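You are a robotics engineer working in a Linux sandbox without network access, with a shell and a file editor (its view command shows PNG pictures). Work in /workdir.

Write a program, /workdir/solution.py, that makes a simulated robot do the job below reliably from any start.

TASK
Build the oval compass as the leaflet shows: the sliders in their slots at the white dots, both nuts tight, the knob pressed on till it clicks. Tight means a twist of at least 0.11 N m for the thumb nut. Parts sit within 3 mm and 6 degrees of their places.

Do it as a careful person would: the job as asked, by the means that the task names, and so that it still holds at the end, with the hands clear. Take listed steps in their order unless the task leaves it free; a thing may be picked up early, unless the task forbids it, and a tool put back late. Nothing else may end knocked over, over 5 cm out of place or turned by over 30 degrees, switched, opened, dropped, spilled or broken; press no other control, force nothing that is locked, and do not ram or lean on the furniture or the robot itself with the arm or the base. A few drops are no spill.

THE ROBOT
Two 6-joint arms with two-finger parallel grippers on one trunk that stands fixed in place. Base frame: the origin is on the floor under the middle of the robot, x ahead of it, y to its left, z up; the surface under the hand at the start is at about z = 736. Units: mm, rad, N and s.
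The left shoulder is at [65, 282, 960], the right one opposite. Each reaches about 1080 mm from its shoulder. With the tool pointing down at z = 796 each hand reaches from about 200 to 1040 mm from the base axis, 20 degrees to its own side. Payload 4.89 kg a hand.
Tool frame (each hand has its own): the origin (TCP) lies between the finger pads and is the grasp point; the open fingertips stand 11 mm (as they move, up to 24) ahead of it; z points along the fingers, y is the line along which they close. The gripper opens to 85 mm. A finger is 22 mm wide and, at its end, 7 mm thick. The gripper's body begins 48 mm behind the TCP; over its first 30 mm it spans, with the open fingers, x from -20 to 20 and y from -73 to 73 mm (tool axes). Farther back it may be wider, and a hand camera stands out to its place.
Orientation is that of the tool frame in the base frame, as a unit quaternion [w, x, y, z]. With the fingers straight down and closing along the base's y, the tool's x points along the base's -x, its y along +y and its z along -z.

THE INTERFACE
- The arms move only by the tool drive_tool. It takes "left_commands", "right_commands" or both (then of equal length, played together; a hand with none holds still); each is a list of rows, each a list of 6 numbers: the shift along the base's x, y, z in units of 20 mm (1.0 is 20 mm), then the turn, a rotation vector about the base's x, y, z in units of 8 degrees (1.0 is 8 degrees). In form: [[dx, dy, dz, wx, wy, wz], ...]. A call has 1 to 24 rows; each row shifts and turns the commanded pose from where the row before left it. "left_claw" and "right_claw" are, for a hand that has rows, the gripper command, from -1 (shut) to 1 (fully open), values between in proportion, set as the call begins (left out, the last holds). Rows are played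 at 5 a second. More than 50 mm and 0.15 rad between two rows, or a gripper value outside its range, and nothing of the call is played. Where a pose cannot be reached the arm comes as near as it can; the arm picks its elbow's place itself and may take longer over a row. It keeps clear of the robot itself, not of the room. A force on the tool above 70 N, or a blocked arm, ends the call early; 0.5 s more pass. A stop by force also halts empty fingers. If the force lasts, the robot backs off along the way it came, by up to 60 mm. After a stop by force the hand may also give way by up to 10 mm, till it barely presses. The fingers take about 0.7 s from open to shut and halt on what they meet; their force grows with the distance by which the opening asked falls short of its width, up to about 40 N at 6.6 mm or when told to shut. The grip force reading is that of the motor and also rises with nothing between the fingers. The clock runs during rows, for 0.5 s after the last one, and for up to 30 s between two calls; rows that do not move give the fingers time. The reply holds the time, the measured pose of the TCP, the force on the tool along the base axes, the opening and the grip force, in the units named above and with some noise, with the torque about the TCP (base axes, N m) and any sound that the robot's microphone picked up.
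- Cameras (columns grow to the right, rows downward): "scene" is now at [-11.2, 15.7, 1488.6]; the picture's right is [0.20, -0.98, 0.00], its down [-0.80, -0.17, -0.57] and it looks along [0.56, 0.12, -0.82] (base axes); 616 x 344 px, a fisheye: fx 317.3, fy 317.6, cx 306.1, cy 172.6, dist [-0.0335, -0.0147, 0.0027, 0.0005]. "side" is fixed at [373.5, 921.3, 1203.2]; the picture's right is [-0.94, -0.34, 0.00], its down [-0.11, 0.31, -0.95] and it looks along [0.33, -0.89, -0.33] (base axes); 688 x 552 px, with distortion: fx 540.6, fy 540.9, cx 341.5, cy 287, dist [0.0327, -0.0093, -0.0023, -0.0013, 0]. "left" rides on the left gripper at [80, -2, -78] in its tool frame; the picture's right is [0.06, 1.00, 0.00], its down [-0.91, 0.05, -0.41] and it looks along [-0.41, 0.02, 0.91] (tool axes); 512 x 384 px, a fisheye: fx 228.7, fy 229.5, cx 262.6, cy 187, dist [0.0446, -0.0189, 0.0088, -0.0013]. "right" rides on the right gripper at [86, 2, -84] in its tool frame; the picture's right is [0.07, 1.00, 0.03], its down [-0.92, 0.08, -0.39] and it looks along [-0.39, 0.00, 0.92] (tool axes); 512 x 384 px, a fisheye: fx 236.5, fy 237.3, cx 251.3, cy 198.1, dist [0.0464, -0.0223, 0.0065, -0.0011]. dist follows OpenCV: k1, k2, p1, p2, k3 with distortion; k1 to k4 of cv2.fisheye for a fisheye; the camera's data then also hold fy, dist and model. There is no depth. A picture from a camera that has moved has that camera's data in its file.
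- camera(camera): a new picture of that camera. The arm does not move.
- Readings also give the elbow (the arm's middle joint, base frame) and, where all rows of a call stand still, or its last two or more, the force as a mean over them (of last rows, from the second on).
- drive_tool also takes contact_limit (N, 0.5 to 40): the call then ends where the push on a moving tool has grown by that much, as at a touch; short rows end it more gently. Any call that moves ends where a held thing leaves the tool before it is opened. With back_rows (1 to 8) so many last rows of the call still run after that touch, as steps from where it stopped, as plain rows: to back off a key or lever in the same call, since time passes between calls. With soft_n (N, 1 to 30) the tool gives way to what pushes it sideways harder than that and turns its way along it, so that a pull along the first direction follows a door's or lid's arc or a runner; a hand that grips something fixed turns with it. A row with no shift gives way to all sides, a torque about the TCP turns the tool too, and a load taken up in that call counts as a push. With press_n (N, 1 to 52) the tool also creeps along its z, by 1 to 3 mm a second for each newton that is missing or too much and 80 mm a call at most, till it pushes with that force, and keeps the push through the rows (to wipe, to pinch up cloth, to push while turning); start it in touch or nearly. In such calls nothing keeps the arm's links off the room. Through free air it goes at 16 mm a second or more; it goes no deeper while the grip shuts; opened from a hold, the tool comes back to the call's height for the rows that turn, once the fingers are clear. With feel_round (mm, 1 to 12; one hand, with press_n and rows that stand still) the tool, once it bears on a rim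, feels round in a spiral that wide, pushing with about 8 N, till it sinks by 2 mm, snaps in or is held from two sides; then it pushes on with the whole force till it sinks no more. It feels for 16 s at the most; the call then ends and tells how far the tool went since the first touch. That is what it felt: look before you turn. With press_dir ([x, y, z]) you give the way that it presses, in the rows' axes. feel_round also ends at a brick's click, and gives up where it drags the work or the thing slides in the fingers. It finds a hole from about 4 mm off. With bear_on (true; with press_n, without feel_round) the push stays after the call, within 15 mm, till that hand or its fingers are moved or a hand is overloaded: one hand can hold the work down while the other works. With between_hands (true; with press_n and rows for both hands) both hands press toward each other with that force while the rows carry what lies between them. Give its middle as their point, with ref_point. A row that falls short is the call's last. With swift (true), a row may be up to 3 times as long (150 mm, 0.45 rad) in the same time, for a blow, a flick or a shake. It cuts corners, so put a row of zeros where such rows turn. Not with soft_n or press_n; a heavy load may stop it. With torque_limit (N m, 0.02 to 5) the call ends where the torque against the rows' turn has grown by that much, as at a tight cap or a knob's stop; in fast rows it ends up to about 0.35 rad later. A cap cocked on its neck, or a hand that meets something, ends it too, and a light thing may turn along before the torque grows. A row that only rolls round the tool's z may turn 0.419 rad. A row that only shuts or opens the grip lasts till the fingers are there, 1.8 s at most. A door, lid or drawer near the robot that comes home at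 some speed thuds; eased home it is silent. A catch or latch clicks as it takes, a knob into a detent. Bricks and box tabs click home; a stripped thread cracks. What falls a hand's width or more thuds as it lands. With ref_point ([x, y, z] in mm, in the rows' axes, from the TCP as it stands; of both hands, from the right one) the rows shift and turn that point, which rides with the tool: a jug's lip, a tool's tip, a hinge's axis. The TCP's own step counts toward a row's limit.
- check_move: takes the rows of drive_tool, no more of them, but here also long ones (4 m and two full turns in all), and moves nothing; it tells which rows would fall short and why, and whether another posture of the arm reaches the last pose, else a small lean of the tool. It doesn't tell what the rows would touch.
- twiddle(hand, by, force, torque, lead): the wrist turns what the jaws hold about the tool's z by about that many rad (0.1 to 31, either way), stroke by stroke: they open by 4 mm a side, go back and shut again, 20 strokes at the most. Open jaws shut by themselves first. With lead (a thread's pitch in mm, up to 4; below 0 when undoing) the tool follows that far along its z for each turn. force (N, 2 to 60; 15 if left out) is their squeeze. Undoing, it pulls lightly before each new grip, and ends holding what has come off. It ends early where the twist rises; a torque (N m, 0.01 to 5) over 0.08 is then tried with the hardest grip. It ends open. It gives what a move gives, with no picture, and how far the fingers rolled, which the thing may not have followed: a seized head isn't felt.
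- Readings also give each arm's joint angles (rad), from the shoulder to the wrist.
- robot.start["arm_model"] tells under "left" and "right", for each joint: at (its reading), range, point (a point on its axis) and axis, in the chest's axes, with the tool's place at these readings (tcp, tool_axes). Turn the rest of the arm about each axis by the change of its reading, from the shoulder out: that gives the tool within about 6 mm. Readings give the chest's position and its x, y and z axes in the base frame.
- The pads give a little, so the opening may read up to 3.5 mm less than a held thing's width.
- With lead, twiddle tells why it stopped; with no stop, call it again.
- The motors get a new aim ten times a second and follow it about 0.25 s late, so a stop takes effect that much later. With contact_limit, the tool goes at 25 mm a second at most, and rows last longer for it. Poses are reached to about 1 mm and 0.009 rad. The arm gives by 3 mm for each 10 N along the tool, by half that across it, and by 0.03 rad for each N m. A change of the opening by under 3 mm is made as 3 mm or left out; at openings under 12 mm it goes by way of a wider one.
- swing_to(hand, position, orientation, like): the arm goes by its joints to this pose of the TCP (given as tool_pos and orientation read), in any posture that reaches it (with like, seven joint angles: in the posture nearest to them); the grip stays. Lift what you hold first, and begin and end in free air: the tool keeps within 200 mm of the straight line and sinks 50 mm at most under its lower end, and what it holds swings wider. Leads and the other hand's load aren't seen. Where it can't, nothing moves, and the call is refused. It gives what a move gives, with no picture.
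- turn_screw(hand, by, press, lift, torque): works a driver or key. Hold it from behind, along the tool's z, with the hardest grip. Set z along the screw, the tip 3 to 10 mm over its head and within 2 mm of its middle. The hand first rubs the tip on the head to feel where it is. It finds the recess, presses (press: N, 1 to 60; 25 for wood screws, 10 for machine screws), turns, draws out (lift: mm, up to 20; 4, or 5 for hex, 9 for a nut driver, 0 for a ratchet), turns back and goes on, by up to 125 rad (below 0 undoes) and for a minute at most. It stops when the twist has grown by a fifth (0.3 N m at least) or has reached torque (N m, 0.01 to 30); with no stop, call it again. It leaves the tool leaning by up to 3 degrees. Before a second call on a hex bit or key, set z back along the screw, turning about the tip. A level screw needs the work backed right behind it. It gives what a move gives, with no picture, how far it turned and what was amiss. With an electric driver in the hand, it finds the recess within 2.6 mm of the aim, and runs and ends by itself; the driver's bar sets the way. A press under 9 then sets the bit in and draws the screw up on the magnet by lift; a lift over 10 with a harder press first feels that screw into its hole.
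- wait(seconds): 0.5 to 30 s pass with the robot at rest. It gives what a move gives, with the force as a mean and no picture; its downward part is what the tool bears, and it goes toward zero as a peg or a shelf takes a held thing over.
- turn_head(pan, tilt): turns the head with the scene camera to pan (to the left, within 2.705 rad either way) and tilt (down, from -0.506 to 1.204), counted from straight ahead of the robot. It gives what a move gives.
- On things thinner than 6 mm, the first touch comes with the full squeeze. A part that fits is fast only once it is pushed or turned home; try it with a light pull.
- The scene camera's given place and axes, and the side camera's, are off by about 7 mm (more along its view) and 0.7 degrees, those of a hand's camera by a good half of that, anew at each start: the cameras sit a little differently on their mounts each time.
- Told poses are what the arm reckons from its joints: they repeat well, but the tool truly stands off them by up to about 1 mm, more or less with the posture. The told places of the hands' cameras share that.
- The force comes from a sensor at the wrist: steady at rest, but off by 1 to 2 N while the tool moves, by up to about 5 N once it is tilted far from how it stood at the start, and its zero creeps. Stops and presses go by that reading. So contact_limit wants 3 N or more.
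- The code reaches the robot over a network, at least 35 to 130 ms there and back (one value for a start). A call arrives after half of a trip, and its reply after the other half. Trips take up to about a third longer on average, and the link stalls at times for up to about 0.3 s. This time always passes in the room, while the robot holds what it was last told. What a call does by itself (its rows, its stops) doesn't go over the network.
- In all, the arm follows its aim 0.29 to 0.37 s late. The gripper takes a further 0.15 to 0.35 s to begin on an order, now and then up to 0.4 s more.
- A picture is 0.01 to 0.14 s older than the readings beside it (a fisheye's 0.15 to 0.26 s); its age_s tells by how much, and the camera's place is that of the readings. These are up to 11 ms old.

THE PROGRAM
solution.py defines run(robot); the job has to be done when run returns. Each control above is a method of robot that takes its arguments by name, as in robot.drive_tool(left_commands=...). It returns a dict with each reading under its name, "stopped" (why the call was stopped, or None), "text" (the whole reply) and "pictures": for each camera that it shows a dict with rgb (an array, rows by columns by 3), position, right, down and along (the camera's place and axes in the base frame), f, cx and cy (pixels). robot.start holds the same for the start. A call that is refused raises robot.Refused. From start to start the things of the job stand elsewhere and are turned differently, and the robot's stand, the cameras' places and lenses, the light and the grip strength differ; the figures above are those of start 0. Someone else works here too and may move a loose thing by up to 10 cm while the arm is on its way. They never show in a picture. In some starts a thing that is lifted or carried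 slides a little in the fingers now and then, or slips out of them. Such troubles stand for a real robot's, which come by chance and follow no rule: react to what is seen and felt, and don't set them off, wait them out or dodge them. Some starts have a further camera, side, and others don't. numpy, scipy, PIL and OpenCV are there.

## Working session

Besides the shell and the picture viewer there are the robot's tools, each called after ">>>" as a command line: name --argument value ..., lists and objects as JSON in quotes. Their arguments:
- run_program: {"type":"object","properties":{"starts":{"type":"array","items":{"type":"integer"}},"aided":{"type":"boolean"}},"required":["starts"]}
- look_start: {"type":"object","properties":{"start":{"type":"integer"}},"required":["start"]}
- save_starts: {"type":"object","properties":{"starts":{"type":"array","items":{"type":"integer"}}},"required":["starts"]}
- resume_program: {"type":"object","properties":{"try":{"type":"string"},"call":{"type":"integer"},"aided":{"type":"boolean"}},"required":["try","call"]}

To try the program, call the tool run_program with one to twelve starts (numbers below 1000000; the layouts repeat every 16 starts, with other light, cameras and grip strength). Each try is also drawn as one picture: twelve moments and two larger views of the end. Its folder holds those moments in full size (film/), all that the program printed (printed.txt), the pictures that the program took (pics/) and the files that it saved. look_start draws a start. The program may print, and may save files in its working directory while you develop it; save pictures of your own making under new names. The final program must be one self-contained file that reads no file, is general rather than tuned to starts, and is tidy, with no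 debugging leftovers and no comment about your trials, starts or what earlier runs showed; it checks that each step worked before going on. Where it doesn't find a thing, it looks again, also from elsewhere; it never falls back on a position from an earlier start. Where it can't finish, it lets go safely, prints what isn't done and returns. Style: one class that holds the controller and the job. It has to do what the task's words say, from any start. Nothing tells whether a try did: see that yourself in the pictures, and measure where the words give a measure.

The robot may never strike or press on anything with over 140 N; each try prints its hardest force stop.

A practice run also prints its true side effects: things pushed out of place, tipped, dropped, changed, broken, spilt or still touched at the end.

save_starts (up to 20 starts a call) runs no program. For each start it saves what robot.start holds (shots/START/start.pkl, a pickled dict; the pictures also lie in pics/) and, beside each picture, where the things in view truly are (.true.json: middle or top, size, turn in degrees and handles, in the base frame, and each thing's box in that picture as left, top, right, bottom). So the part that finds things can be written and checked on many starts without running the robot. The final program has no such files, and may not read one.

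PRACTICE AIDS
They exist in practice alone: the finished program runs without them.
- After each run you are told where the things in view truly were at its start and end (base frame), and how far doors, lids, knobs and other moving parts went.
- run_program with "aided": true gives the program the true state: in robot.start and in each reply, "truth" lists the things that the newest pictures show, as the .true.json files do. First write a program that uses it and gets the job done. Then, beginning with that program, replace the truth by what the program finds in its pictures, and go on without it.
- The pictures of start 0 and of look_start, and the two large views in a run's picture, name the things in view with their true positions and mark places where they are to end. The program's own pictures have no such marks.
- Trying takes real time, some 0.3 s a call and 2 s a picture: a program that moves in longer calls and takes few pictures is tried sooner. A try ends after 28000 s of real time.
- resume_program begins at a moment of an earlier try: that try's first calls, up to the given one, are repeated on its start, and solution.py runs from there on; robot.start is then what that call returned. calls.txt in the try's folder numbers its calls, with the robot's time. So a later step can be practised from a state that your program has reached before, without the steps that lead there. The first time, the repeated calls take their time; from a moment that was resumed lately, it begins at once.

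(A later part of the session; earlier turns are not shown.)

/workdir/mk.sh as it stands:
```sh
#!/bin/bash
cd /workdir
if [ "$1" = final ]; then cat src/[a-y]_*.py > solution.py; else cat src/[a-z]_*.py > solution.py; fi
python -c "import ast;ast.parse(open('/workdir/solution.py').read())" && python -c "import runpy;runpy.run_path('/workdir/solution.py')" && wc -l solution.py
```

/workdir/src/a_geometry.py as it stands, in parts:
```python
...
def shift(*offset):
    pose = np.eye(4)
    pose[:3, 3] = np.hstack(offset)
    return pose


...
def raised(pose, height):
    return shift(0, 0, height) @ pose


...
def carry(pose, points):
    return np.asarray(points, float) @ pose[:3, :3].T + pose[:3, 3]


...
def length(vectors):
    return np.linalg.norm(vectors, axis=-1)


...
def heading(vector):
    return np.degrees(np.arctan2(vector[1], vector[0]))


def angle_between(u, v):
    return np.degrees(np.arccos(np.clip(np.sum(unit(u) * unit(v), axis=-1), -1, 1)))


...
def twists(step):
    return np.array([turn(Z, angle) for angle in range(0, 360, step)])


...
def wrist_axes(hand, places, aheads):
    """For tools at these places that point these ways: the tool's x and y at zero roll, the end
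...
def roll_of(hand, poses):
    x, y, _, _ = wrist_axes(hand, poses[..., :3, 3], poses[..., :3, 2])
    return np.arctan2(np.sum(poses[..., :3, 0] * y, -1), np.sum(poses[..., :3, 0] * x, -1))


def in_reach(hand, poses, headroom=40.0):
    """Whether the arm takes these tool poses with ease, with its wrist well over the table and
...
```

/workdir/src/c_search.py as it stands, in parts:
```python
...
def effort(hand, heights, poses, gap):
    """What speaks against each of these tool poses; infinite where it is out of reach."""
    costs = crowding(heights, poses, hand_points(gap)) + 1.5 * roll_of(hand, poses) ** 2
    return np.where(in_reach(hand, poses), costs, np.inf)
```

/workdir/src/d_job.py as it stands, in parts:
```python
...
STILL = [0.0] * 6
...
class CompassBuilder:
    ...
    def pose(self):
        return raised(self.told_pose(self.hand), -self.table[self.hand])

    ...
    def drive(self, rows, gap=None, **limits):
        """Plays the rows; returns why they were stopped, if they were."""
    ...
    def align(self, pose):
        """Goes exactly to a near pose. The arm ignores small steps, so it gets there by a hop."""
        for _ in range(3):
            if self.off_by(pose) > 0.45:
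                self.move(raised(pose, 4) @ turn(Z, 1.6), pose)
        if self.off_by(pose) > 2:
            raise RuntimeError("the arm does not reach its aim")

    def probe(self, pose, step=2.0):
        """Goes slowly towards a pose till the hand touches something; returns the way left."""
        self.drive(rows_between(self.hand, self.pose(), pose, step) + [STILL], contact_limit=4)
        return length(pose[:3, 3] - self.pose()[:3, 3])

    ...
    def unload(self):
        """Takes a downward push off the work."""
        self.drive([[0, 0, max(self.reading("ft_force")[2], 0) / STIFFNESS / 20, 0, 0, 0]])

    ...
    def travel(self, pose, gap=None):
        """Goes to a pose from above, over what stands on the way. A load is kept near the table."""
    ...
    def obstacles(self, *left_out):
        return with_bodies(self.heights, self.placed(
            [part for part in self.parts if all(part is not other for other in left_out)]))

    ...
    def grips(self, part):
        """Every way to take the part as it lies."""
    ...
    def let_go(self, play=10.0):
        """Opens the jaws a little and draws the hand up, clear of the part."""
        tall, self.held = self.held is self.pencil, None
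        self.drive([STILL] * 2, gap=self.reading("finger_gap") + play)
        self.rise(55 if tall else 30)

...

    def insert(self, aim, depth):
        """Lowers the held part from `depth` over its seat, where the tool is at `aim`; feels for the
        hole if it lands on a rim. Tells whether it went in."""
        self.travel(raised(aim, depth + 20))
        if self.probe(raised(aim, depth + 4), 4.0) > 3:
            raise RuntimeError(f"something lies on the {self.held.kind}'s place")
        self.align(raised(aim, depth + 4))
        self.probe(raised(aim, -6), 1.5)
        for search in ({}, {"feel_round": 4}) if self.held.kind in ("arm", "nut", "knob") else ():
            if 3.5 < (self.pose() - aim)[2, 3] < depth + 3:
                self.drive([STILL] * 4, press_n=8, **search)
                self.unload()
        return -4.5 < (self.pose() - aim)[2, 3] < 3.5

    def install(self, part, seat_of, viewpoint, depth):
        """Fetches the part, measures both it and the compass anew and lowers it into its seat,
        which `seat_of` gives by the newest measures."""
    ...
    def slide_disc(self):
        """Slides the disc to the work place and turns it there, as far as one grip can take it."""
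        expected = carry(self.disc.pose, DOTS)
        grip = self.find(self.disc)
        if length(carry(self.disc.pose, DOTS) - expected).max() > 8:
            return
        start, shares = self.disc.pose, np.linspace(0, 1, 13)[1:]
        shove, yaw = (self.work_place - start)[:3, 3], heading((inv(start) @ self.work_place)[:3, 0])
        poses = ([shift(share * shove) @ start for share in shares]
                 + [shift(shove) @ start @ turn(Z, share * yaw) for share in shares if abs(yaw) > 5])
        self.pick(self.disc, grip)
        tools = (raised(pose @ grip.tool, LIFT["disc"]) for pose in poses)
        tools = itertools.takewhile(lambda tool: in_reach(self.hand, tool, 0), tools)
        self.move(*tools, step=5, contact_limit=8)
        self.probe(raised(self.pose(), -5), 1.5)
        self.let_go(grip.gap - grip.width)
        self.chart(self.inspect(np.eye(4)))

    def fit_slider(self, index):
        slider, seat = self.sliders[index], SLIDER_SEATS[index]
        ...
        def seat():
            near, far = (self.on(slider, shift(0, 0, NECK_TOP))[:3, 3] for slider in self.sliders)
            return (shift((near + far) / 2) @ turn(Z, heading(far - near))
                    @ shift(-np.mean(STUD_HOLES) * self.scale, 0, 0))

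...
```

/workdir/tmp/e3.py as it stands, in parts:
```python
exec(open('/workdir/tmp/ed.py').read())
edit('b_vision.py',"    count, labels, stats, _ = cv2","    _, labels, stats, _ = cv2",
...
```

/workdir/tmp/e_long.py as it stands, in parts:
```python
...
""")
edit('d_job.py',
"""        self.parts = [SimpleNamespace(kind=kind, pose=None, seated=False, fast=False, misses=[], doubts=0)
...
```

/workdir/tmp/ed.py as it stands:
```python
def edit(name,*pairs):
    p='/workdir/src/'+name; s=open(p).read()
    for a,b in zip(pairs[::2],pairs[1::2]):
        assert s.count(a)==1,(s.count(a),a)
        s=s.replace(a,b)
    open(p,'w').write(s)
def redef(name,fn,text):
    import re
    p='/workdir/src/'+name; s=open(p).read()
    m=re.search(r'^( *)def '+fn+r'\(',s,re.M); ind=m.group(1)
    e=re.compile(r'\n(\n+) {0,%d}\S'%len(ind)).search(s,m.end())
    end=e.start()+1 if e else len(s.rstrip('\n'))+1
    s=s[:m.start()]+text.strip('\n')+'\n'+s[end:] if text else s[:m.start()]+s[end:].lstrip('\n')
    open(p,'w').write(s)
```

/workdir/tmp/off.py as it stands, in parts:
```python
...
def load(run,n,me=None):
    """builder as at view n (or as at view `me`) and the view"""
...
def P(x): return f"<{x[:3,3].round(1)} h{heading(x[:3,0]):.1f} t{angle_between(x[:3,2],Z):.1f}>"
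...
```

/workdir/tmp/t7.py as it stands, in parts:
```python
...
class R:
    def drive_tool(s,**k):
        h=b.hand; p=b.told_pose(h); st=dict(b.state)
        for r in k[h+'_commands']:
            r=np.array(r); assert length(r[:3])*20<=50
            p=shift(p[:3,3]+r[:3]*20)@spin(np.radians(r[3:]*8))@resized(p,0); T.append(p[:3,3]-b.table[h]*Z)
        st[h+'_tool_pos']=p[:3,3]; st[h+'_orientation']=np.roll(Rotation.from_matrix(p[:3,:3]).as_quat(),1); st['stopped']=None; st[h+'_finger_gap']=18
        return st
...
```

>>> resume_program --try "036_start306" --call 59 --aided true

```text
start 306: the program ran to its end; ended at 201 s after 52 calls; force stops 0; side effects: the hand isn't clear of oval base; picture: runs/038_start306/film.png
truly, at the start (base frame, mm): slotted disc middle [912.0, 114.0, 755.0], turned -94.0 degrees; stud slider middle [769.0, -45.0, 761.0], turned 61.0 degrees; stud slider middle [711.0, -157.0, 761.0], turned 137.0 degrees; drawing arm middle [662.0, 82.0, 755.0], turned -150.0 degrees; collared pencil middle [1048.0, -105.0, 802.0], turned -90.0 degrees; thumb nut middle [807.0, -86.0, 754.0], turned 167.0 degrees; thumb nut middle [902.0, -179.0, 754.0], turned -63.0 degrees; guide knob middle [788.0, 30.0, 756.0], turned 55.0 degrees; set case middle [726.0, -456.0, 751.0], turned -100.0 degrees; arm rest middle [849.0, 299.0, 756.0], turned -83.0 degrees; stem cap middle [790.0, 419.0, 773.0], turned -56.0 degrees; stem cap middle [770.0, 449.0, 773.0], turned -56.0 degrees; stem cap middle [750.0, 479.0, 773.0], turned -56.0 degrees; stem cap middle [827.0, 444.0, 773.0], turned -56.0 degrees; peg block middle [788.0, 461.0, 758.0], turned -56.0 degrees; set case middle [740.0, -563.0, 751.0], turned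 -93.0 degrees
truly, at the end (base frame, mm): slotted disc middle [630.0, 150.0, 737.0], turned -94.0 degrees; stud slider middle [769.0, -45.0, 761.0], turned 61.0 degrees; stud slider middle [711.0, -157.0, 761.0], turned 137.0 degrees; drawing arm middle [605.0, -25.0, 755.0], turned 150.0 degrees; collared pencil middle [1048.0, -105.0, 802.0], turned -90.0 degrees; thumb nut middle [807.0, -86.0, 754.0], turned 167.0 degrees; thumb nut middle [902.0, -179.0, 754.0], turned -63.0 degrees; guide knob middle [788.0, 30.0, 756.0], turned 55.0 degrees; arm rest middle [849.0, 299.0, 756.0], turned -83.0 degrees; stem cap middle [790.0, 419.0, 773.0], turned -56.0 degrees; stem cap middle [770.0, 449.0, 773.0], turned -56.0 degrees; stem cap middle [750.0, 479.0, 773.0], turned -56.0 degrees; peg block middle [788.0, 461.0, 758.0], turned -56.0 degrees; stem cap middle [827.0, 444.0, 773.0], turned -56.0 degrees; stem cap middle [807.0, 473.0, 773.0], turned -56.0 degrees; stem cap middle [787.0, 503.0, 773.0], turned -56.0 degrees
down 133.4 [632.7, 183.3, 779.5] [-1.4, 2.6, 6.4] 53.2 [([632.0, 151.0, 757.0], 2)]
open 137.0 [632.5, 183.3, 779.3] [0.1, -0.1, 0.9] 58.5 [([632.0, 151.0, 755.0], 0)]
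up 140.6 [632.4, 183.2, 780.7] [-0.1, 0.1, -1.2] 53.2 [([632.0, 151.0, 756.0], 1)]
drop 143.3 [632.4, 183.2, 780.7] [0.0, 0.1, 0.3] 58.8 [([632.0, 151.0, 755.0], 0)]
up 148.2 [632.2, 183.3, 780.9] [0.3, 0.1, -2.2] 53.2 [([631.0, 151.0, 758.0], 0)]
drop 151.0 [632.5, 183.3, 781.5] [-0.4, 0.4, -0.4] 58.5 [([631.0, 151.0, 755.0], 0)]
up 156.0 [632.2, 183.5, 780.3] [0.0, 0.2, -1.7] 53.2 [([631.0, 151.0, 757.0], 0)]
drop 158.8 [632.0, 183.6, 781.2] [0.4, 0.8, 0.6] 58.5 [([631.0, 151.0, 755.0], 0)]
up 163.7 [632.4, 183.5, 780.5] [-0.1, -0.1, -1.8] 53.2 [([631.0, 152.0, 758.0], 0)]
drop 166.4 [632.5, 183.4, 780.9] [0.1, -0.3, -0.4] 58.5 [([631.0, 151.0, 755.0], 0)]
up 171.3 [632.7, 183.6, 780.3] [-0.3, 0.9, -1.6] 53.2 [([631.0, 152.0, 758.0], 0)]
drop 174.2 [632.7, 183.6, 781.7] [0.0, 0.0, 0.0] 58.5 [([631.0, 151.0, 755.0], 0)]
up 179.2 [632.3, 183.6, 779.9] [0.0, 0.3, -2.3] 53.2 [([631.0, 152.0, 757.0], 0)]
drop 182.0 [632.5, 183.6, 781.2] [-0.4, 0.4, -0.4] 58.5 [([631.0, 152.0, 755.0], 0)]
up 187.8 [632.3, 184.1, 778.8] [-0.1, 0.3, -1.5] 53.2 [([631.0, 152.0, 756.0], 0)]
drop 191.5 [632.3, 183.7, 781.1] [-0.4, -0.1, 0.4] 58.5 [([631.0, 152.0, 755.0], 0)]
up 196.3 [632.3, 183.5, 780.1] [-0.4, 0.5, -2.0] 53.2 [([631.0, 152.0, 757.0], 0)]
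drop 199.1 [632.2, 183.7, 781.5] [-0.4, 0.0, 0.4] 58.5 [([630.0, 150.0, 737.0], 0)]
```

```bash
cd /workdir && cat > solution.py <<'EOF'
def run(robot):
    def show():
        s = robot.camera(camera="left")
        t = s.get("truth") or []
        return [(s.get("time"), x["centre"], x["tilt"]) for x in t if x["name"] == "slotted disc"]
    show()
    Z = [0.0] * 6
    robot.drive_tool(left_commands=[Z] * 2, left_claw=(robot.start["left_finger_gap"] + 5.5) / 42.5 - 1)
    for i in range(12): print(*show())
EOF
```

```text
(no output)
```

>>> resume_program --try "036_start306" --call 59 --aided true

```text
start 306: the program ran to its end; ended at 134 s after 14 calls; force stops 0; side effects: the hand isn't clear of oval base; picture: runs/039_start306/film.png
truly, at the start (base frame, mm): slotted disc middle [912.0, 114.0, 755.0], turned -94.0 degrees; stud slider middle [769.0, -45.0, 761.0], turned 61.0 degrees; stud slider middle [711.0, -157.0, 761.0], turned 137.0 degrees; drawing arm middle [662.0, 82.0, 755.0], turned -150.0 degrees; collared pencil middle [1048.0, -105.0, 802.0], turned -90.0 degrees; thumb nut middle [807.0, -86.0, 754.0], turned 167.0 degrees; thumb nut middle [902.0, -179.0, 754.0], turned -63.0 degrees; guide knob middle [788.0, 30.0, 756.0], turned 55.0 degrees; set case middle [726.0, -456.0, 751.0], turned -100.0 degrees; arm rest middle [849.0, 299.0, 756.0], turned -83.0 degrees; stem cap middle [790.0, 419.0, 773.0], turned -56.0 degrees; stem cap middle [770.0, 449.0, 773.0], turned -56.0 degrees; stem cap middle [750.0, 479.0, 773.0], turned -56.0 degrees; stem cap middle [827.0, 444.0, 773.0], turned -56.0 degrees; peg block middle [788.0, 461.0, 758.0], turned -56.0 degrees; set case middle [740.0, -563.0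, 751.0], turned -93.0 degrees
truly, at the end (base frame, mm): slotted disc middle [632.0, 150.0, 747.0], turned -94.0 degrees; stud slider middle [769.0, -45.0, 761.0], turned 61.0 degrees; stud slider middle [711.0, -157.0, 761.0], turned 137.0 degrees; drawing arm middle [605.0, -25.0, 755.0], turned 150.0 degrees; collared pencil middle [1048.0, -105.0, 802.0], turned -90.0 degrees; thumb nut middle [807.0, -86.0, 754.0], turned 167.0 degrees; thumb nut middle [902.0, -179.0, 754.0], turned -63.0 degrees; guide knob middle [788.0, 30.0, 756.0], turned 55.0 degrees; arm rest middle [849.0, 299.0, 756.0], turned -83.0 degrees; stem cap middle [790.0, 419.0, 773.0], turned -56.0 degrees; stem cap middle [770.0, 449.0, 773.0], turned -56.0 degrees; stem cap middle [750.0, 479.0, 773.0], turned -56.0 degrees; peg block middle [788.0, 461.0, 758.0], turned -56.0 degrees; stem cap middle [827.0, 444.0, 773.0], turned -56.0 degrees; stem cap middle [807.0, 473.0, 773.0], turned -56.0 degrees; stem cap middle [787.0, 503.0, 773.0], turned -56.0 degrees
(None, [632.0, 150.0, 752.0], 0)
(None, [632.0, 150.0, 752.0], 0)
(None, [632.0, 150.0, 752.0], 0)
(None, [632.0, 150.0, 751.0], 0)
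(None, [632.0, 150.0, 751.0], 0)
(None, [632.0, 150.0, 751.0], 0)
(None, [632.0, 150.0, 751.0], 0)
(None, [632.0, 150.0, 750.0], 0)
(None, [632.0, 150.0, 750.0], 0)
(None, [632.0, 150.0, 749.0], 0)
(None, [632.0, 150.0, 748.0], 0)
(None, [632.0, 150.0, 748.0], 0)
```

```bash
cd /workdir && cat > solution.py <<'EOF'
import numpy as np
def run(robot):
    def disc():
        t = robot.camera(camera="left").get("truth") or []
        return [(x["centre"][2], x["tilt"]) for x in t if x["name"] == "slotted disc"][0]
    Z = [0.0] * 6
    D = lambda rows, **k: robot.drive_tool(left_commands=rows, **k)
    up = lambda mm, n=1: [[0, 0, mm / 20 / n, 0, 0, 0]] * n
    op = (robot.start["left_finger_gap"] + 5.5) / 42.5 - 1
    s = D([Z] * 4, press_n=12); print("press", s["left_tool_pos"], s["left_ft_force"], s["left_moment"], disc())
    D(up(4) + [Z]); D([Z] * 4, left_claw=op); print("open", disc())
    out = []
    for i in range(14):
        D([Z] * 2, left_claw=-1); D(up(5) + [Z] * 2)
        s = D(up(-9, 6) + [Z], contact_limit=4)
        D([Z] * 4, left_claw=op); out.append((s["left_tool_pos"][2], s["left_ft_force"][2], disc()[0]))
        D(up(5) + [Z]); D(up(778.3 - 5 - s["left_tool_pos"][2]) + [Z] * 2)
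    print("gentle", out)
    D(up(30, 3) + [Z]); D([[0, 1.9, 0, 0, 0, 0]] + [[1, 0, 0, 0, 0, 0]] + [Z] * 3, left_claw=-1)
    out = []
    for i in range(14):
        s = D(up(-36, 23) + [Z], contact_limit=4); a = disc()[0]
        t = D([Z] * 4, press_n=10 + 3 * i); out.append((s["left_tool_pos"][2], a, t["left_tool_pos"][2], t["left_ft_force"][2], disc()))
        D(up(10 + i, 2) + [Z])
    print("push", out)
EOF
```

```text
(no output)
```

>>> resume_program --try "036_start306" --call 59 --aided true

```text
start 306: the program ran to its end; ended at 344 s after 175 calls; force stops 0; side effects: the hand isn't clear of oval base; picture: runs/040_start306/film.png
truly, at the start (base frame, mm): slotted disc middle [912.0, 114.0, 755.0], turned -94.0 degrees; stud slider middle [769.0, -45.0, 761.0], turned 61.0 degrees; stud slider middle [711.0, -157.0, 761.0], turned 137.0 degrees; drawing arm middle [662.0, 82.0, 755.0], turned -150.0 degrees; collared pencil middle [1048.0, -105.0, 802.0], turned -90.0 degrees; thumb nut middle [807.0, -86.0, 754.0], turned 167.0 degrees; thumb nut middle [902.0, -179.0, 754.0], turned -63.0 degrees; guide knob middle [788.0, 30.0, 756.0], turned 55.0 degrees; set case middle [726.0, -456.0, 751.0], turned -100.0 degrees; arm rest middle [849.0, 299.0, 756.0], turned -83.0 degrees; stem cap middle [790.0, 419.0, 773.0], turned -56.0 degrees; stem cap middle [770.0, 449.0, 773.0], turned -56.0 degrees; stem cap middle [750.0, 479.0, 773.0], turned -56.0 degrees; stem cap middle [827.0, 444.0, 773.0], turned -56.0 degrees; peg block middle [788.0, 461.0, 758.0], turned -56.0 degrees; set case middle [740.0, -563.0, 751.0], turned -93.0 degrees
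truly, at the end (base frame, mm): slotted disc middle [630.0, 152.0, 755.0], turned -94.0 degrees; stud slider middle [769.0, -45.0, 761.0], turned 61.0 degrees; stud slider middle [711.0, -157.0, 761.0], turned 137.0 degrees; drawing arm middle [605.0, -25.0, 755.0], turned 150.0 degrees; collared pencil middle [1048.0, -105.0, 802.0], turned -90.0 degrees; thumb nut middle [807.0, -86.0, 754.0], turned 167.0 degrees; thumb nut middle [902.0, -179.0, 754.0], turned -63.0 degrees; guide knob middle [788.0, 30.0, 756.0], turned 55.0 degrees; arm rest middle [849.0, 299.0, 756.0], turned -83.0 degrees; stem cap middle [790.0, 419.0, 773.0], turned -56.0 degrees; stem cap middle [770.0, 449.0, 773.0], turned -56.0 degrees; stem cap middle [750.0, 479.0, 773.0], turned -56.0 degrees; peg block middle [788.0, 461.0, 758.0], turned -56.0 degrees; stem cap middle [827.0, 444.0, 773.0], turned -56.0 degrees; stem cap middle [807.0, 473.0, 773.0], turned -56.0 degrees; stem cap middle [787.0, 503.0, 773.0], turned -56.0 degrees
press [632.7, 183.6, 778.3] [-2.0, 3.3, 9.1] [-0.87, -0.03, -0.07] (756.0, 1)
open (755.0, 0)
gentle [(778.6, 0.9, 755.0), (778.2, 0.6, 755.0), (778.1, 0.5, 755.0), (778.3, 0.3, 755.0), (778.5, 0.6, 755.0), (778.7, 2.0, 755.0), (778.9, 0.0, 755.0), (778.3, 1.3, 755.0), (778.3, 0.1, 755.0), (778.3, 2.4, 755.0), (778.5, 0.6, 755.0), (778.2, 4.8, 755.0), (778.4, -0.2, 755.0), (778.6, 1.2, 755.0)]
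push [(778.7, 755.0, 778.6, 9.5, (755.0, 0)), (778.7, 755.0, 778.4, 12.7, (755.0, 1)), (778.9, 755.0, 778.5, 15.1, (756.0, 1)), (778.6, 755.0, 778.0, 18.3, (758.0, 3)), (778.6, 755.0, 777.9, 20.1, (759.0, 5)), (778.8, 755.0, 777.7, 24.1, (760.0, 5)), (778.7, 755.0, 777.7, 28.1, (760.0, 5)), (778.6, 755.0, 777.7, 30.4, (760.0, 5)), (778.7, 755.0, 777.6, 33.0, (760.0, 5)), (778.8, 755.0, 777.6, 35.2, (760.0, 5)), (778.7, 755.0, 777.7, 39.8, (760.0, 5)), (778.6, 755.0, 777.5, 41.6, (760.0, 5)), (778.6, 755.0, 777.5, 45.5, (760.0, 5)), (778.7, 755.0, 777.6, 47.1, (760.0, 5))]
```

```bash
cd /workdir && cat > tmp/ins.py <<'EOF'
import re,glob,sys,collections
import numpy as np
out=collections.defaultdict(list)
for f in sorted(sum((glob.glob(f'/workdir/runs/{p}*/log.txt') for p in sys.argv[1:]),[])):
    L=open(f).read().split('\n'); kind=None
    for i,l in enumerate(L):
        m=re.search(r'see_held \(v\d+\) -> None (\w+)',l)
        if m: kind=m.group(1)
        m=re.search(r'insert \(<\[([^\]]*)\].*-> (\w+)',l)
        if m:
            aim=np.array(m.group(1).split(),float)
            d=next(x for x in L[i::-1] if ' drive ' in x)
            p=np.array(re.search(r'<\[([^\]]*)\]',d).group(1).split(),float); F=eval(re.search(r'F (\[[^\]]*\])',d).group(1))
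            out[kind].append(f"{p[2]-aim[2]:.1f}/{F[2]:.0f}"+('' if m.group(2)=='True' else '!')+('p' if 'press' in d else ''))
    for i,l in enumerate(L):
        if "contact_limit': 8" in l:
            d=L[i+1]; 
            try: out['disc'].append(f"{5-float(L[i+2].split('->')[1]):.1f}")
            except Exception: pass
for k,v in out.items(): print(k,' '.join(v))
EOF
python tmp/ins.py 036 029
```

```text
slider 1.2/1 0.4/2 1.3/2 1.5/2 0.9/1 0.6/-0 -0.4/1 0.3/2 1.3/0 0.2/1 -0.9/0 0.0/1 -0.1/1 0.1/1 -0.1/2 0.1/0 1.0/0 0.5/1 0.0/2 1.2/1 -0.2/1 0.4/1 1.0/-0 0.7/1 0.0/1 -0.8/1 1.0/0 1.2/2 1.1/1 0.0/2 0.9/0 0.8/0 0.9/2 1.0/2 0.8/1 0.9/1 1.1/2 0.0/2
arm -0.5/-0 -0.1/1 0.1/0 0.0/1 0.4/1 0.4/1 -0.1/2 0.3/1 0.2/2 0.3/2 0.1/1 0.5/1 0.5/1 -0.5/2 0.0/2 1.1/1 -0.8/1 -0.5/0 -0.4/1
nut 0.5/-2p -0.3/12p 0.5/1 1.5/1 -1.0/1 -0.4/11p 0.8/0p 1.1/1 0.8/1 2.8/-2p -1.0/11p 0.1/10p 0.0/3p 0.7/1 -1.5/12p -0.4/1 0.5/2 1.1/5p 2.9/0p -0.9/9p -1.2/5p -0.1/1 0.5/2 0.4/6p 0.7/1 1.4/1p 2.3/0p 1.4/0p -0.3/1 0.0/1 -0.8/2 -0.5/1p -2.6/13p 1.7/0p -0.5/9p -0.3/10p -0.9/5p 2.9/1p
knob 0.1/1 0.5/1 0.1/1 -0.1/1 -0.1/2 -0.4/1 0.4/1 -0.2/1 -0.4/2 -0.2/2 -0.9/1 0.4/1 -0.4/2 0.1/1 -0.4/1 0.3/2 0.4/1 0.6/1 0.2/2
pencil -1.7/2 0.4/1 -0.6/1 -2.8/1 -2.3/-0 -0.4/1 -2.7/0 -1.8/2 -2.6/2 -2.3/1 -1.2/1 -3.6/0 -2.4/1 -1.1/1 0.3/2 -1.1/1 0.0/3
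disc 2.2 1.7 3.0 3.2 2.3 2.6 2.2 2.1 2.4 2.0 2.6 -0.0 2.5 1.4 1.7 2.7 2.5
```

```bash
cd /workdir && cat > tmp/e4.py <<'EOF'
exec(open('/workdir/tmp/ed.py').read())
redef('d_job.py','insert','''
    def insert(self, aim, depth):
        """Lowers the held part from `depth` over its seat, where the tool is at `aim`, and tells
        whether it went in. On a stud it feels for the hole; elsewhere a push would tip the disc."""
        on_stud = self.held.kind in ("arm", "nut", "knob")
        self.travel(raised(aim, depth + 20))
        if self.probe(raised(aim, depth + 4), 4.0) > 3:
            raise RuntimeError(f"something lies on the {self.held.kind}'s place")
        self.align(raised(aim, depth + 4))
        self.probe(raised(aim, -6 if on_stud else -0.5), 1.5)
        for search in ({}, {"feel_round": 4}) if on_stud else ():
            if 3.5 < (self.pose() - aim)[2, 3] < depth + 3:
                self.drive([STILL] * 4, press_n=8, **search)
                self.unload()
        return -4.5 < (self.pose() - aim)[2, 3] < 3.5
''')
edit('d_job.py',"""        self.probe(raised(self.pose(), -5), 1.5)
        self.let_go(grip.gap - grip.width)
""","""        self.probe(raised(self.pose(), -5), 1.5)
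        self.drive([STILL] * 6, press_n=20)
        self.unload()
        self.let_go(grip.gap - grip.width)
""",'''"""Slides the disc to the work place and turns it there, as far as one grip can take it."""''',
'''"""Slides the disc to the work place and turns it there, as far as one grip can take it, and
        lays it flat before letting go."""''')
EOF
python tmp/e4.py && ./mk.sh; cat tmp/lm; grep -n "fit_knob\|fit_pencil" runs/036_start307/log.txt | cut -c1-120 | head -5
```

```text
1904 solution.py
#!/bin/bash
# compact log: measures, grips, failures
/workdir/tmp/lg $1 $2 $3 "fit |snap|sight_part|align|drive|probe|recover|fit_|see_disc|free_spot|stroke|best_work" 400 | grep -v "^ " | grep -v "grasp.*-> None" | sed -E 's/\((slider|nut|knob|pencil|arm), \(v/(v/; s/, \(sight.*\)\)\) ->/ ->/; s/choose_grip \(.*\) -> \(/grip (/; s/grasp \(.*RAISED/grasp:/; s/the fingers met something.*/MET/; s/the jaws did not.*/EMPTY/; s/true yaw/yaw/' | cut -c1-${4:-150}
389:366   769  fit_knob () -> None 
404:375   791  fit_pencil () RAISED the pencil left the fingers
483:433   915  fit_pencil () RAISED the pencil left the fingers
565:495  1046  fit_pencil () RAISED the pencil does not come to stand where it can be taken
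580:505  1064  fit_pencil () RAISED the pencil left the fingers
```

```bash
cd /workdir && tmp/lg 036_start307 366 495 'fit |sight_part|align|probe' 190
```

```text
366 769 snap v67 right <[781.9 -42.1 103.8] h131.1 t179.8>
366 769 see_disc (v67) -> True disc <[704.3 1.6 -0.] h-12.7 t0.0>
366 769 see_arm (v67) -> True arm <[748.8 9.6 15.9] h41.2 t0.1>(0.25, 0.99)
366 769 true_up () -> None 
366 769 fit_knob () -> None 
368 772 snap v68 right <[929.7 -160.3 197.4] h-177.2 t154.3>
370 775 snap v69 right <[970.4 -238.7 146.7] h-177.2 t167.8>
370 775 measure (pencil, (v68, v69), (sight(0.77 [916. -240. 66.]), sight(0.64 [915. -240. 66.]))) -> True pencil <[916.1 -239.6 14.] h-164.3 t0.0>
370 775 choose_grip (pencil, <[801.4 55.6 1.3] h41.2 t0.0>, 6) -> (right, grip(lean 0 cost 0.0 direct True at [0. 0. 34.4])) 
372 783 drive 19 c4 <[916.7 -240.3 71.5] h-179.1 t179.6> F [-0.2, -0.1, 0.1] M 0.02 gap 18.9 
373 785 drive 2 0 {} <[916.7 -240.3 71.6] h-179.1 t179.7> F [-0.2, -0.1, -0.1] M 0.01 gap 5.9 
373 785 grasp (pencil, grip(lean 0 cost 0.0 direct True at [0.6 0. 33.6])) -> None 
375 791 drive 26 None {} <[826. -66.8 67.8] h141.5 t179.8> F [-0.4, -0.5, -0.4] M 0.01 gap 0.0 the held thing left the tool; the comm 
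375 791 fit_pencil () RAISED the pencil left the fingers
377 794 recover () -> None 
379 798 snap v70 right <[845.6 20.5 174.9] h-164.7 t163.0>
381 800 snap v71 right <[851.7 -53.8 72.3] h-164.3 t179.7>
381 800 measure (pencil, (v70, v71), (sight(0.84 [785. -74. 5.]), sight(0.80 [784. -73. 5.]))) -> True pencil <[825.4 -104.7 10.3] h-37.0 t95.5>
381 800 choose_grip (pencil, <[801.4 55.6 1.3] h41.2 t0.0>, 6) -> (right, grip(lean 68 cost 31.0 direct False at [-1.2 0. 51.5])) 
383 807 drive 9 c4 <[776. -67.3 27.7] h143.1 t152.3> F [-0.6, -1.3, -0.2] M 0.15 gap 18.9 
384 809 drive 2 0 {} <[776. -67.3 27.7] h143.1 t152.3> F [-0.9, -1.3, -0.4] M 0.17 gap 5.9 
384 809 grasp (pencil, grip(lean 68 cost 31.0 direct False at [-1. 0. 51.1])) -> None 
385 811 free_spot () -> <[630. -125. 10.4] h30.0 t95.5> 
387 820 drive 20 c4 <[576.2 -155.8 27.7] h-149.9 t152.6> F [-0.7, -0.1, -0.1] M 0.01 gap 5.9 TOUCH
389 824 put_down () -> None 
391 827 snap v72 right <[629.3 -54.9 114.3] h-166.2 t165.9>
393 830 snap v73 right <[650.3 -133.5 72.2] h-166.1 t179.7>
393 830 measure (pencil, (v72, v73), (sight(0.64 [582. -152. 5.]), sight(0.86 [584. -151. 5.]))) -> True pencil <[629.9 -125.1 10.3] h29.7 t95.5>
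393 830 choose_grip (pencil, <[801.4 55.6 1.3] h41.2 t0.0>, 6) -> (right, grip(lean 68 cost 31.0 direct False at [-1.2 0. 51.5])) 
395 836 drive 9 c4 <[575.3 -156.3 28.] h-150.5 t152.2> F [-0.4, 0.0, -1.1] M -0.02 gap 18.9 
396 837 drive 2 0 {} <[575.3 -156.3 28.] h-150.5 t152.2> F [-0.4, -0.3, -1.1] M 0.0 gap 5.9 
396 837 grasp (pencil, grip(lean 68 cost 31.0 direct False at [-1.3 0. 51.9])) -> None 
397 839 free_spot () -> <[630. -125. 10.4] h30.0 t95.5> 
399 846 drive 20 c4 <[576.4 -156.5 27.9] h-150.1 t152.5> F [-0.3, -0.6, -0.9] M 0.02 gap 5.9 TOUCH
401 849 put_down () -> None 
403 852 snap v74 right <[629.5 -55.1 113.8] h-165.5 t165.7>
405 855 snap v75 right <[649.9 -133.6 73.4] h-166.2 t179.7>
405 855 measure (pencil, (v74, v75), (sight(0.63 [583. -152. 5.]), sight(0.87 [585. -151. 5.]))) -> True pencil <[630.8 -124.8 10.3] h30.2 t95.5>
405 855 choose_grip (pencil, <[801.4 55.6 1.3] h41.2 t0.0>, 6) -> (right, grip(lean 68 cost 31.1 direct False at [-1.3 0. 51.6])) 
407 860 drive 9 c4 <[576.4 -157. 28.9] h-149.6 t152.4> F [-0.8, -0.3, -0.8] M -0.01 gap 18.9 
408 862 drive 2 0 {} <[576.6 -157. 28.1] h-149.6 t152.4> F [-0.6, -0.2, -0.3] M -0.01 gap 5.9 
408 862 grasp (pencil, grip(lean 68 cost 31.1 direct False at [-1.5 0. 52.])) -> None 
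409 864 free_spot () -> <[630. -125. 10.4] h30.0 t95.5> 
411 871 drive 21 c4 <[575.8 -156.4 28.] h-150.1 t152.4> F [-0.7, -0.2, -1.0] M -0.01 gap 5.9 TOUCH
413 874 put_down () -> None 
415 877 snap v76 right <[628.7 -55.6 114.4] h-166.1 t165.8>
417 880 snap v77 right <[650.6 -133.1 71.9] h-166.0 t179.8>
417 880 measure (pencil, (v76, v77), (sight(0.67 [583. -151. 5.]), sight(0.87 [585. -151. 5.]))) -> True pencil <[630.2 -124.5 10.3] h30.1 t95.5>
417 880 choose_grip (pencil, <[801.4 55.6 1.3] h41.2 t0.0>, 6) -> (right, grip(lean 68 cost 31.0 direct False at [-1.2 0. 51.5])) 
419 886 drive 9 c4 <[576.3 -155.5 28.1] h-149.9 t152.8> F [-0.8, -0.4, -1.2] M 0.0 gap 18.9 
420 888 drive 2 0 {} <[576.3 -155.5 28.1] h-149.9 t152.8> F [-0.8, -0.4, -1.3] M 0.0 gap 5.9 
420 888 grasp (pencil, grip(lean 68 cost 31.0 direct False at [-1.4 0. 51.2])) -> None 
421 890 free_spot () -> <[630. -125. 10.4] h30.0 t95.5> 
423 896 drive 21 c4 <[576.3 -156.4 28.2] h-150.3 t152.7> F [-0.3, -0.7, -0.5] M 0.04 gap 5.9 TOUCH
425 900 put_down () -> None 
427 903 snap v78 right <[629.4 -54.4 113.9] h-165.9 t165.9>
429 906 snap v79 right <[649.3 -134.6 72.9] h-165.8 t179.7>
429 906 measure (pencil, (v78, v79), (sight(0.63 [583. -152. 5.]), sight(0.89 [585. -152. 5.]))) -> True pencil <[630.8 -126.3 10.3] h29.1 t95.5>
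429 906 choose_grip (pencil, <[801.4 55.6 1.3] h41.2 t0.0>, 6) -> (right, grip(lean 68 cost 31.1 direct False at [-1.3 0. 51.6])) 
431 912 drive 9 c4 <[576.6 -156.6 27.8] h-151.0 t152.6> F [-0.9, -0.2, -1.0] M -0.02 gap 18.9 
432 913 drive 2 0 {} <[576.6 -156.6 27.8] h-151.0 t152.6> F [-0.8, -0.2, -1.1] M 0.0 gap 5.9 
432 913 grasp (pencil, grip(lean 68 cost 31.1 direct False at [-1.1 0. 51.1])) -> None 
433 915 drive 8 None {} <[576.6 -156.8 54.2] h-151.0 t152.6> F [-0.5, 0.1, -1.2] M -0.02 gap 0.0 the held thing left the tool; the comma 
433 915 fit_pencil () RAISED the pencil left the fingers
435 918 recover () -> None 
437 921 snap v80 right <[673.3 -29.8 160.8] h-164.7 t165.7>
439 924 snap v81 right <[652.2 -134. 72.5] h-166.2 t179.7>
439 924 measure (pencil, (v80, v81), (sight(0.73 [584. -152. 5.]), sight(0.87 [585. -152. 5.]))) -> True pencil <[630.6 -126.1 10.3] h29.2 t95.5>
439 924 choose_grip (pencil, <[801.4 55.6 1.3] h41.2 t0.0>, 6) -> (right, grip(lean 68 cost 31.1 direct False at [-1.3 0. 51.6])) 
441 930 drive 9 c4 <[576.1 -156.2 27.6] h-150.7 t152.7> F [-0.6, -0.4, -0.8] M 0.02 gap 18.9 
442 931 drive 2 0 {} <[576.2 -156.3 27.8] h-151.1 t152.2> F [-0.8, -0.1, -1.0] M -0.02 gap 5.9 
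442 931 grasp (pencil, grip(lean 68 cost 31.1 direct False at [-1.1 0. 51.3])) -> None 
443 934 free_spot () -> <[630. -125. 10.4] h30.0 t95.5> 
445 940 drive 21 c4 <[576.9 -156.3 27.6] h-150.0 t152.4> F [-0.5, 0.0, -0.6] M 0.0 gap 5.9 TOUCH
447 944 put_down () -> None 
449 947 snap v82 right <[629.5 -54.2 114.] h-165.9 t165.7>
451 949 snap v83 right <[651.1 -134.6 72.5] h-166.3 t179.9>
451 949 measure (pencil, (v82, v83), (sight(0.64 [583. -152. 5.]), sight(0.88 [585. -152. 5.]))) -> True pencil <[630.9 -125.8 10.3] h29.6 t95.5>
451 949 choose_grip (pencil, <[801.4 55.6 1.3] h41.2 t0.0>, 6) -> (right, grip(lean 68 cost 31.1 direct False at [-1.3 0. 51.6])) 
453 955 drive 9 c4 <[576.8 -156.4 28.] h-150.5 t152.7> F [-0.5, 0.0, -1.0] M 0.0 gap 18.9 
454 957 drive 2 0 {} <[576.8 -156.4 27.9] h-150.5 t152.7> F [-0.4, -0.3, -1.3] M 0.01 gap 5.9 
454 957 grasp (pencil, grip(lean 68 cost 31.1 direct False at [-1.2 0. 51.2])) -> None 
455 959 free_spot () -> <[630. -125. 10.4] h30.0 t95.5> 
457 966 drive 21 c4 <[577. -156.5 27.5] h-149.7 t152.3> F [-0.7, -0.6, -0.9] M 0.02 gap 5.9 TOUCH
459 969 put_down () -> None 
461 972 snap v84 right <[629.8 -54.1 114.2] h-166.3 t165.3>
463 975 snap v85 right <[650. -134. 72.5] h-166.1 t179.8>
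463 975 measure (pencil, (v84, v85), (sight(0.64 [583. -152. 5.]), sight(0.88 [585. -151. 5.]))) -> True pencil <[630.4 -124.5 10.3] h30.7 t95.5>
463 975 choose_grip (pencil, <[801.4 55.6 1.3] h41.2 t0.0>, 6) -> (right, grip(lean 68 cost 31.1 direct False at [-1.3 0. 51.6])) 
465 981 drive 9 c4 <[577. -156.4 28.8] h-149.2 t152.6> F [-0.2, -0.2, -0.6] M 0.02 gap 18.9 
466 983 drive 2 0 {} <[577. -156.6 28.8] h-149.3 t152.3> F [-0.4, -0.3, -0.8] M 0.01 gap 5.9 
466 983 grasp (pencil, grip(lean 68 cost 31.1 direct False at [-2.1 0. 51.3])) -> None 
467 985 free_spot () -> <[630. -125. 10.4] h30.0 t95.5> 
469 992 drive 21 c4 <[576.5 -156.3 28.7] h-150.2 t152.6> F [-0.6, 0.0, -0.2] M 0.01 gap 5.9 TOUCH
471 995 put_down () -> None 
473 998 snap v86 right <[629.3 -55. 114.6] h-165.9 t165.7>
475 1000 snap v87 right <[650.5 -134.2 72.5] h-166.3 t179.7>
475 1000 measure (pencil, (v86, v87), (sight(0.65 [583. -152. 5.]), sight(0.88 [585. -152. 5.]))) -> True pencil <[630.4 -125.7 10.3] h29.9 t95.5>
475 1000 choose_grip (pencil, <[801.4 55.6 1.3] h41.2 t0.0>, 6) -> (right, grip(lean 68 cost 31.1 direct False at [-1.3 0. 51.6])) 
477 1007 drive 9 c4 <[576.5 -156.5 28.3] h-149.7 t152.7> F [-0.1, -0.4, -1.2] M 0.02 gap 18.9 
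478 1008 drive 2 0 {} <[576.6 -156.5 28.3] h-149.7 t152.7> F [-0.2, -0.2, -1.0] M 0.01 gap 5.9 
478 1008 grasp (pencil, grip(lean 68 cost 31.1 direct False at [-1.6 0. 50.9])) -> None 
479 1010 free_spot () -> <[630. -125. 10.4] h30.0 t95.5> 
481 1017 drive 20 c4 <[576.4 -155.7 28.3] h-150.1 t152.4> F [0.0, -0.2, -0.7] M 0.03 gap 5.9 TOUCH
483 1020 put_down () -> None 
485 1023 snap v88 right <[629.2 -54.9 113.9] h-165.7 t165.9>
487 1026 snap v89 right <[649.9 -133.8 72.4] h-165.7 t179.9>
487 1026 measure (pencil, (v88, v89), (sight(0.63 [582. -151. 5.]), sight(0.88 [585. -151. 5.]))) -> True pencil <[630.5 -125.3 10.3] h29.5 t95.5>
487 1026 choose_grip (pencil, <[801.4 55.6 1.3] h41.2 t0.0>, 6) -> (right, grip(lean 68 cost 31.1 direct False at [-1.3 0. 51.6])) 
489 1032 drive 9 c4 <[576.5 -156.5 28.] h-150.6 t152.2> F [-0.6, -0.3, -0.9] M 0.0 gap 18.9 
490 1034 drive 2 0 {} <[576.6 -156.4 27.2] h-150.7 t152.7> F [-0.3, -0.4, -1.2] M 0.02 gap 5.9 
490 1034 grasp (pencil, grip(lean 68 cost 31.1 direct False at [-0.5 0. 51.3])) -> None 
491 1036 free_spot () -> <[630. -125. 10.4] h30.0 t95.5> 
493 1042 drive 21 c4 <[576.1 -156. 27.] h-149.7 t152.3> F [-0.7, -0.1, -1.0] M -0.01 gap 5.9 TOUCH
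495 1046 put_down () -> None 
495 1046 fit_pencil () RAISED the pencil does not come to stand where it can be taken
```

```bash
cd /workdir && cat tmp/dev.py | head -20; cat > tmp/p1.py <<'EOF'
exec(open('/workdir/tmp/off.py').read())
b,v=load('036_start307',75)
part=b.pencil; print(P(part.pose))
place = shift(PENCIL_HOLE, 0, ARM_TOP - COLLAR_FOOT); seat=b.on(b.arm,place); seats=seat@twists(15)
for g in b.grips(part):
    print(f"lean {180-angle_between(g.tool[:3,2],Z):.0f} cost {g.cost:.1f} true {g.true}", carry(g.tool,24*Z).round(1), P(g.pose@g.tool),
      [(h, round(float(effort(h,b.obstacles(part),(g.pose@g.tool)[None],g.gap)[0]),1), int(in_reach(h,seats@g.tool).sum())) for h in HANDS])
g=min(b.grips(part),key=lambda g:g.cost)
for h in HANDS:
  for s in seats[::2]:
    p=s@g.tool; x,y,f,n=wrist_axes(h,p[:3,3],p[:3,2])
    print(h,round(heading(p[:3,2])),length(f+40*Z).round(),length(f[:2]).round(),(f[2]+LEFT_SHOULDER[2]).round(),roll_of(h,p).round(2),(p[:3,2]@n).round(2),p[2,2].round(2),in_reach(h,p))
EOF
python tmp/p1.py; tmp/lm 036_start311 400 484
```

```text
import sys,glob,pickle,json,os
src=''.join(open(f).read() for f in sorted(glob.glob('/workdir/src/[a-y]_*.py')))
exec(compile(src,'sol','exec'))
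def q2T(p,q):
    T=shift(p);T[:3,:3]=Rotation.from_quat([q[1],q[2],q[3],q[0]]).as_matrix();return T
def save(name,ims,cols=3):
    ims=list(ims)
    while len(ims)%cols: ims.append(np.zeros_like(ims[0]))
    cv2.imwrite(name,np.vstack([np.hstack(ims[i:i+cols]) for i in range(0,len(ims),cols)])[...,::-1].astype(np.uint8))
PAL=dict(table=(40,70,40),light=(255,255,255),dark=(140,60,200),green=(0,255,0),teal=(0,200,220),warm=(255,130,0))
def classes(v):
    im=np.zeros(v.rgb.shape,np.uint8);im[v.clear]=110
    for k,c in PAL.items(): im[v.masks[k]]=c
    return im
def overlay(v,bodies,pose,holes=(),size=300,half=None):
    placed=[carry(pose,b) for b in bodies]
    _,px,_,_=outline(v,placed,[carry(pose,h) for h in holes],1.0)
    c=(px.min(0)+px.max(0))/2; half=half or np.ptp(px,axis=0).max()/2+10; s=size/2/half
    M=np.array([[s,0,size/2-s*c[0]],[0,s,size/2-s*c[1]]])
    im=v.rgb.copy(); im[grow(v.clear,1)&~v.clear]=(0,0,255)
<[ 627.6 -124.6   10.3] h31.1 t95.5>
lean 90 cost 152.1 true False [ 2.8  0.  51. ] <[ 582.4 -151.9   26.5] h31.1 t174.5> [('left', 5.5, 0), ('right', 12.0, 0)]
lean 115 cost 155.5 true False [ 0.2  0.  51.1] <[ 590.9 -146.7   27.8] h31.1 t160.5> [('left', 6.5, 0), ('right', inf, 0)]
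lean 60 cost 31.4 true True [-2.6  0.  52.6] <[ 570.7 -158.9   27.4] h-148.9 t144.5> [('left', 2.8, 0), ('right', 0.2, 0)]
lean 68 cost 31.0 true True [-1.2  0.  51.5] <[ 574.1 -156.9   27.9] h-148.9 t152.5> [('left', 2.6, 0), ('right', 0.2, 0)]
lean 90 cost 152.1 true False [ 2.8 -0.  51. ] <[ 582.4 -151.9   26.5] h-148.9 t174.5> [('left', 2.3, 0), ('right', 0.1, 0)]
lean 115 cost 155.5 true False [ 0.2 -0.  51.1] <[ 590.9 -146.7   27.8] h-148.9 t160.5> [('left', 1.7, 0), ('right', 0.1, 0)]
lean 90 cost 148.5 true False [ 4.6  0.  26. ] <[ 603.9 -138.9   27.1] h31.1 t174.5> [('left', 5.7, 0), ('right', 12.1, 0)]
lean 115 cost 153.3 true False [ 2.5  0.  27.2] <[ 611.5 -134.3   27.9] h31.1 t160.5> [('left', 6.6, 0), ('right', inf, 0)]
lean 90 cost 148.5 true False [ 4.6 -0.  26. ] <[ 603.9 -138.9   27.1] h-148.9 t174.5> [('left', 2.1, 0), ('right', 0.1, 0)]
lean 115 cost 153.3 true False [ 2.5 -0.  27.2] <[ 611.5 -134.3   27.9] h-148.9 t160.5> [('left', 1.6, 0), ('right', 0.1, 0)]
lean 90 cost 165.8 true False [ 0.2  0.  26. ] <[ 600.4 -133.8   30.7] h31.1 t164.0> [('left', 6.0, 0), ('right', inf, 0)]
lean 90 cost 165.8 true False [ 0.2 -0.  26. ] <[ 600.4 -133.8   30.7] h-148.9 t164.0> [('left', 2.0, 0), ('right', 0.1, 0)]
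left 41 675.0 670.0 98.0 2.2 0.89 -0.37 False
left 71 798.0 798.0 206.0 0.96 0.9 -0.37 False
left 101 936.0 935.0 238.0 0.41 0.7 -0.37 False
left 131 1012.0 1010.0 244.0 0.17 0.39 -0.37 False
left 161 1028.0 1027.0 245.0 0.01 0.02 -0.37 False
left -169 987.0 986.0 244.0 -0.15 -0.34 -0.37 False
left -139 892.0 890.0 239.0 -0.36 -0.66 -0.37 False
left -109 744.0 743.0 215.0 -0.82 -0.88 -0.37 False
left -79 603.0 599.0 113.0 -2.02 -0.91 -0.37 False
left -49 553.0 541.0 66.0 -2.79 -0.65 -0.37 False
left -19 542.0 528.0 60.0 -3.12 -0.05 -0.37 False
left 11 598.0 587.0 64.0 2.85 0.58 -0.37 False
right 41 594.0 582.0 61.0 2.98 0.38 -0.37 False
right 71 634.0 626.0 77.0 2.53 0.82 -0.37 False
right 101 714.0 714.0 170.0 1.38 0.92 -0.37 False
right 131 880.0 879.0 232.0 0.55 0.79 -0.37 False
right 161 1003.0 1001.0 242.0 0.24 0.51 -0.37 False
right -169 1071.0 1069.0 245.0 0.07 0.16 -0.37 False
right -139 1082.0 1080.0 245.0 -0.09 -0.22 -0.37 False
right -109 1034.0 1032.0 242.0 -0.28 -0.56 -0.37 False
right -79 924.0 923.0 227.0 -0.63 -0.83 -0.37 False
right -49 770.0 769.0 148.0 -1.62 -0.93 -0.37 False
right -19 690.0 681.0 72.0 -2.63 -0.77 -0.37 False
right 11 616.0 604.0 60.0 -3.02 -0.28 -0.37 False
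400 886 see_arm (v75) -> True arm <[684.7 -27.6 16.9] h-147.5 t0.3>(0.66, 0.48)
400 886 true_up () -> None 
404 892 measure (v76, v77) -> True knob <[887.3 -303.8 9.3] h-82.6 t90.0>
404 892 grip (right, grip(lean 68 cost 40.0 direct False at [-1.7 0. 15.1])) 
413 916 put_down () -> None 
417 924 measure (v78, v79) -> True knob <[680.3 -175.5 0.] h-158.4 t0.0>
417 924 grip (right, grip(lean 0 cost 0.0 direct True at [0. 0. 8.7])) 
423 936 see_arm (v80) -> True arm <[684.4 -27.7 16.9] h-147.4 t0.2>(0.25, 0.39)
423 936 see_held (v80) -> None knob <[703.5 -89. 55.8] h-57.6 t0.5>
429 953 insert (<[668.5 -37.3 55.9] h-147.4 t179.5>, 11.34) -> True 
433 960 see_arm (v81) -> True arm <[684.1 -27.9 16.9] h-147.4 t0.3>(0.73, 0.67)
433 960 confirm (knob, <[17.5 0. 6.] h0.0 t0.0>) -> None 
443 981 see_arm (v82) -> True arm <[684.4 -28.2 16.9] h-147.0 t0.3>(0.79, 0.68)
443 981 true_up () -> None 
447 988 measure (v83, v84) -> True pencil <[949.1 -315.9 14.9] h-179.2 t0.0>
447 988 grip (right, grip(lean 0 cost 0.0 direct True at [0. 0. 38.])) 
458 1014 measure (v85, v86) -> True pencil <[754.4 -229.9 11.] h-36.6 t95.5>
458 1014 grip (right, grip(lean 68 cost 30.0 direct True at [-0.9 0. 55.])) 
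468 1034 measure (v87, v88) -> True pencil <[743.2 -220.9 11.] h-36.2 t95.5>
468 1034 grip (right, grip(lean 68 cost 30.0 direct True at [-0.9 0. 55.])) 
474 1048 see_arm (v89) -> True arm <[684.2 -28.5 16.9] h-147.0 t0.3>(0.75, 0.67)
474 1048 see_held (v89) -> None pencil <[720.7 -135.7 44.6] h129.0 t66.9>
477 1061 insert (<[640.3 -78.2 64.6] h152.9 t113.3>, 21.65) -> True 
481 1069 see_arm (v90) -> True arm <[684.7 -28.1 16.9] h-146.9 t0.2>(0.55, 0.73)
481 1069 confirm (pencil, <[57.5 0. 6.] h0.0 t0.0>) -> None 
483 1072 see_arm (v91) -> True arm <[685. -27.7 17.1] h-146.9 t0.1>(0.61, 0.75)
483 1072 true_up () -> None 
```

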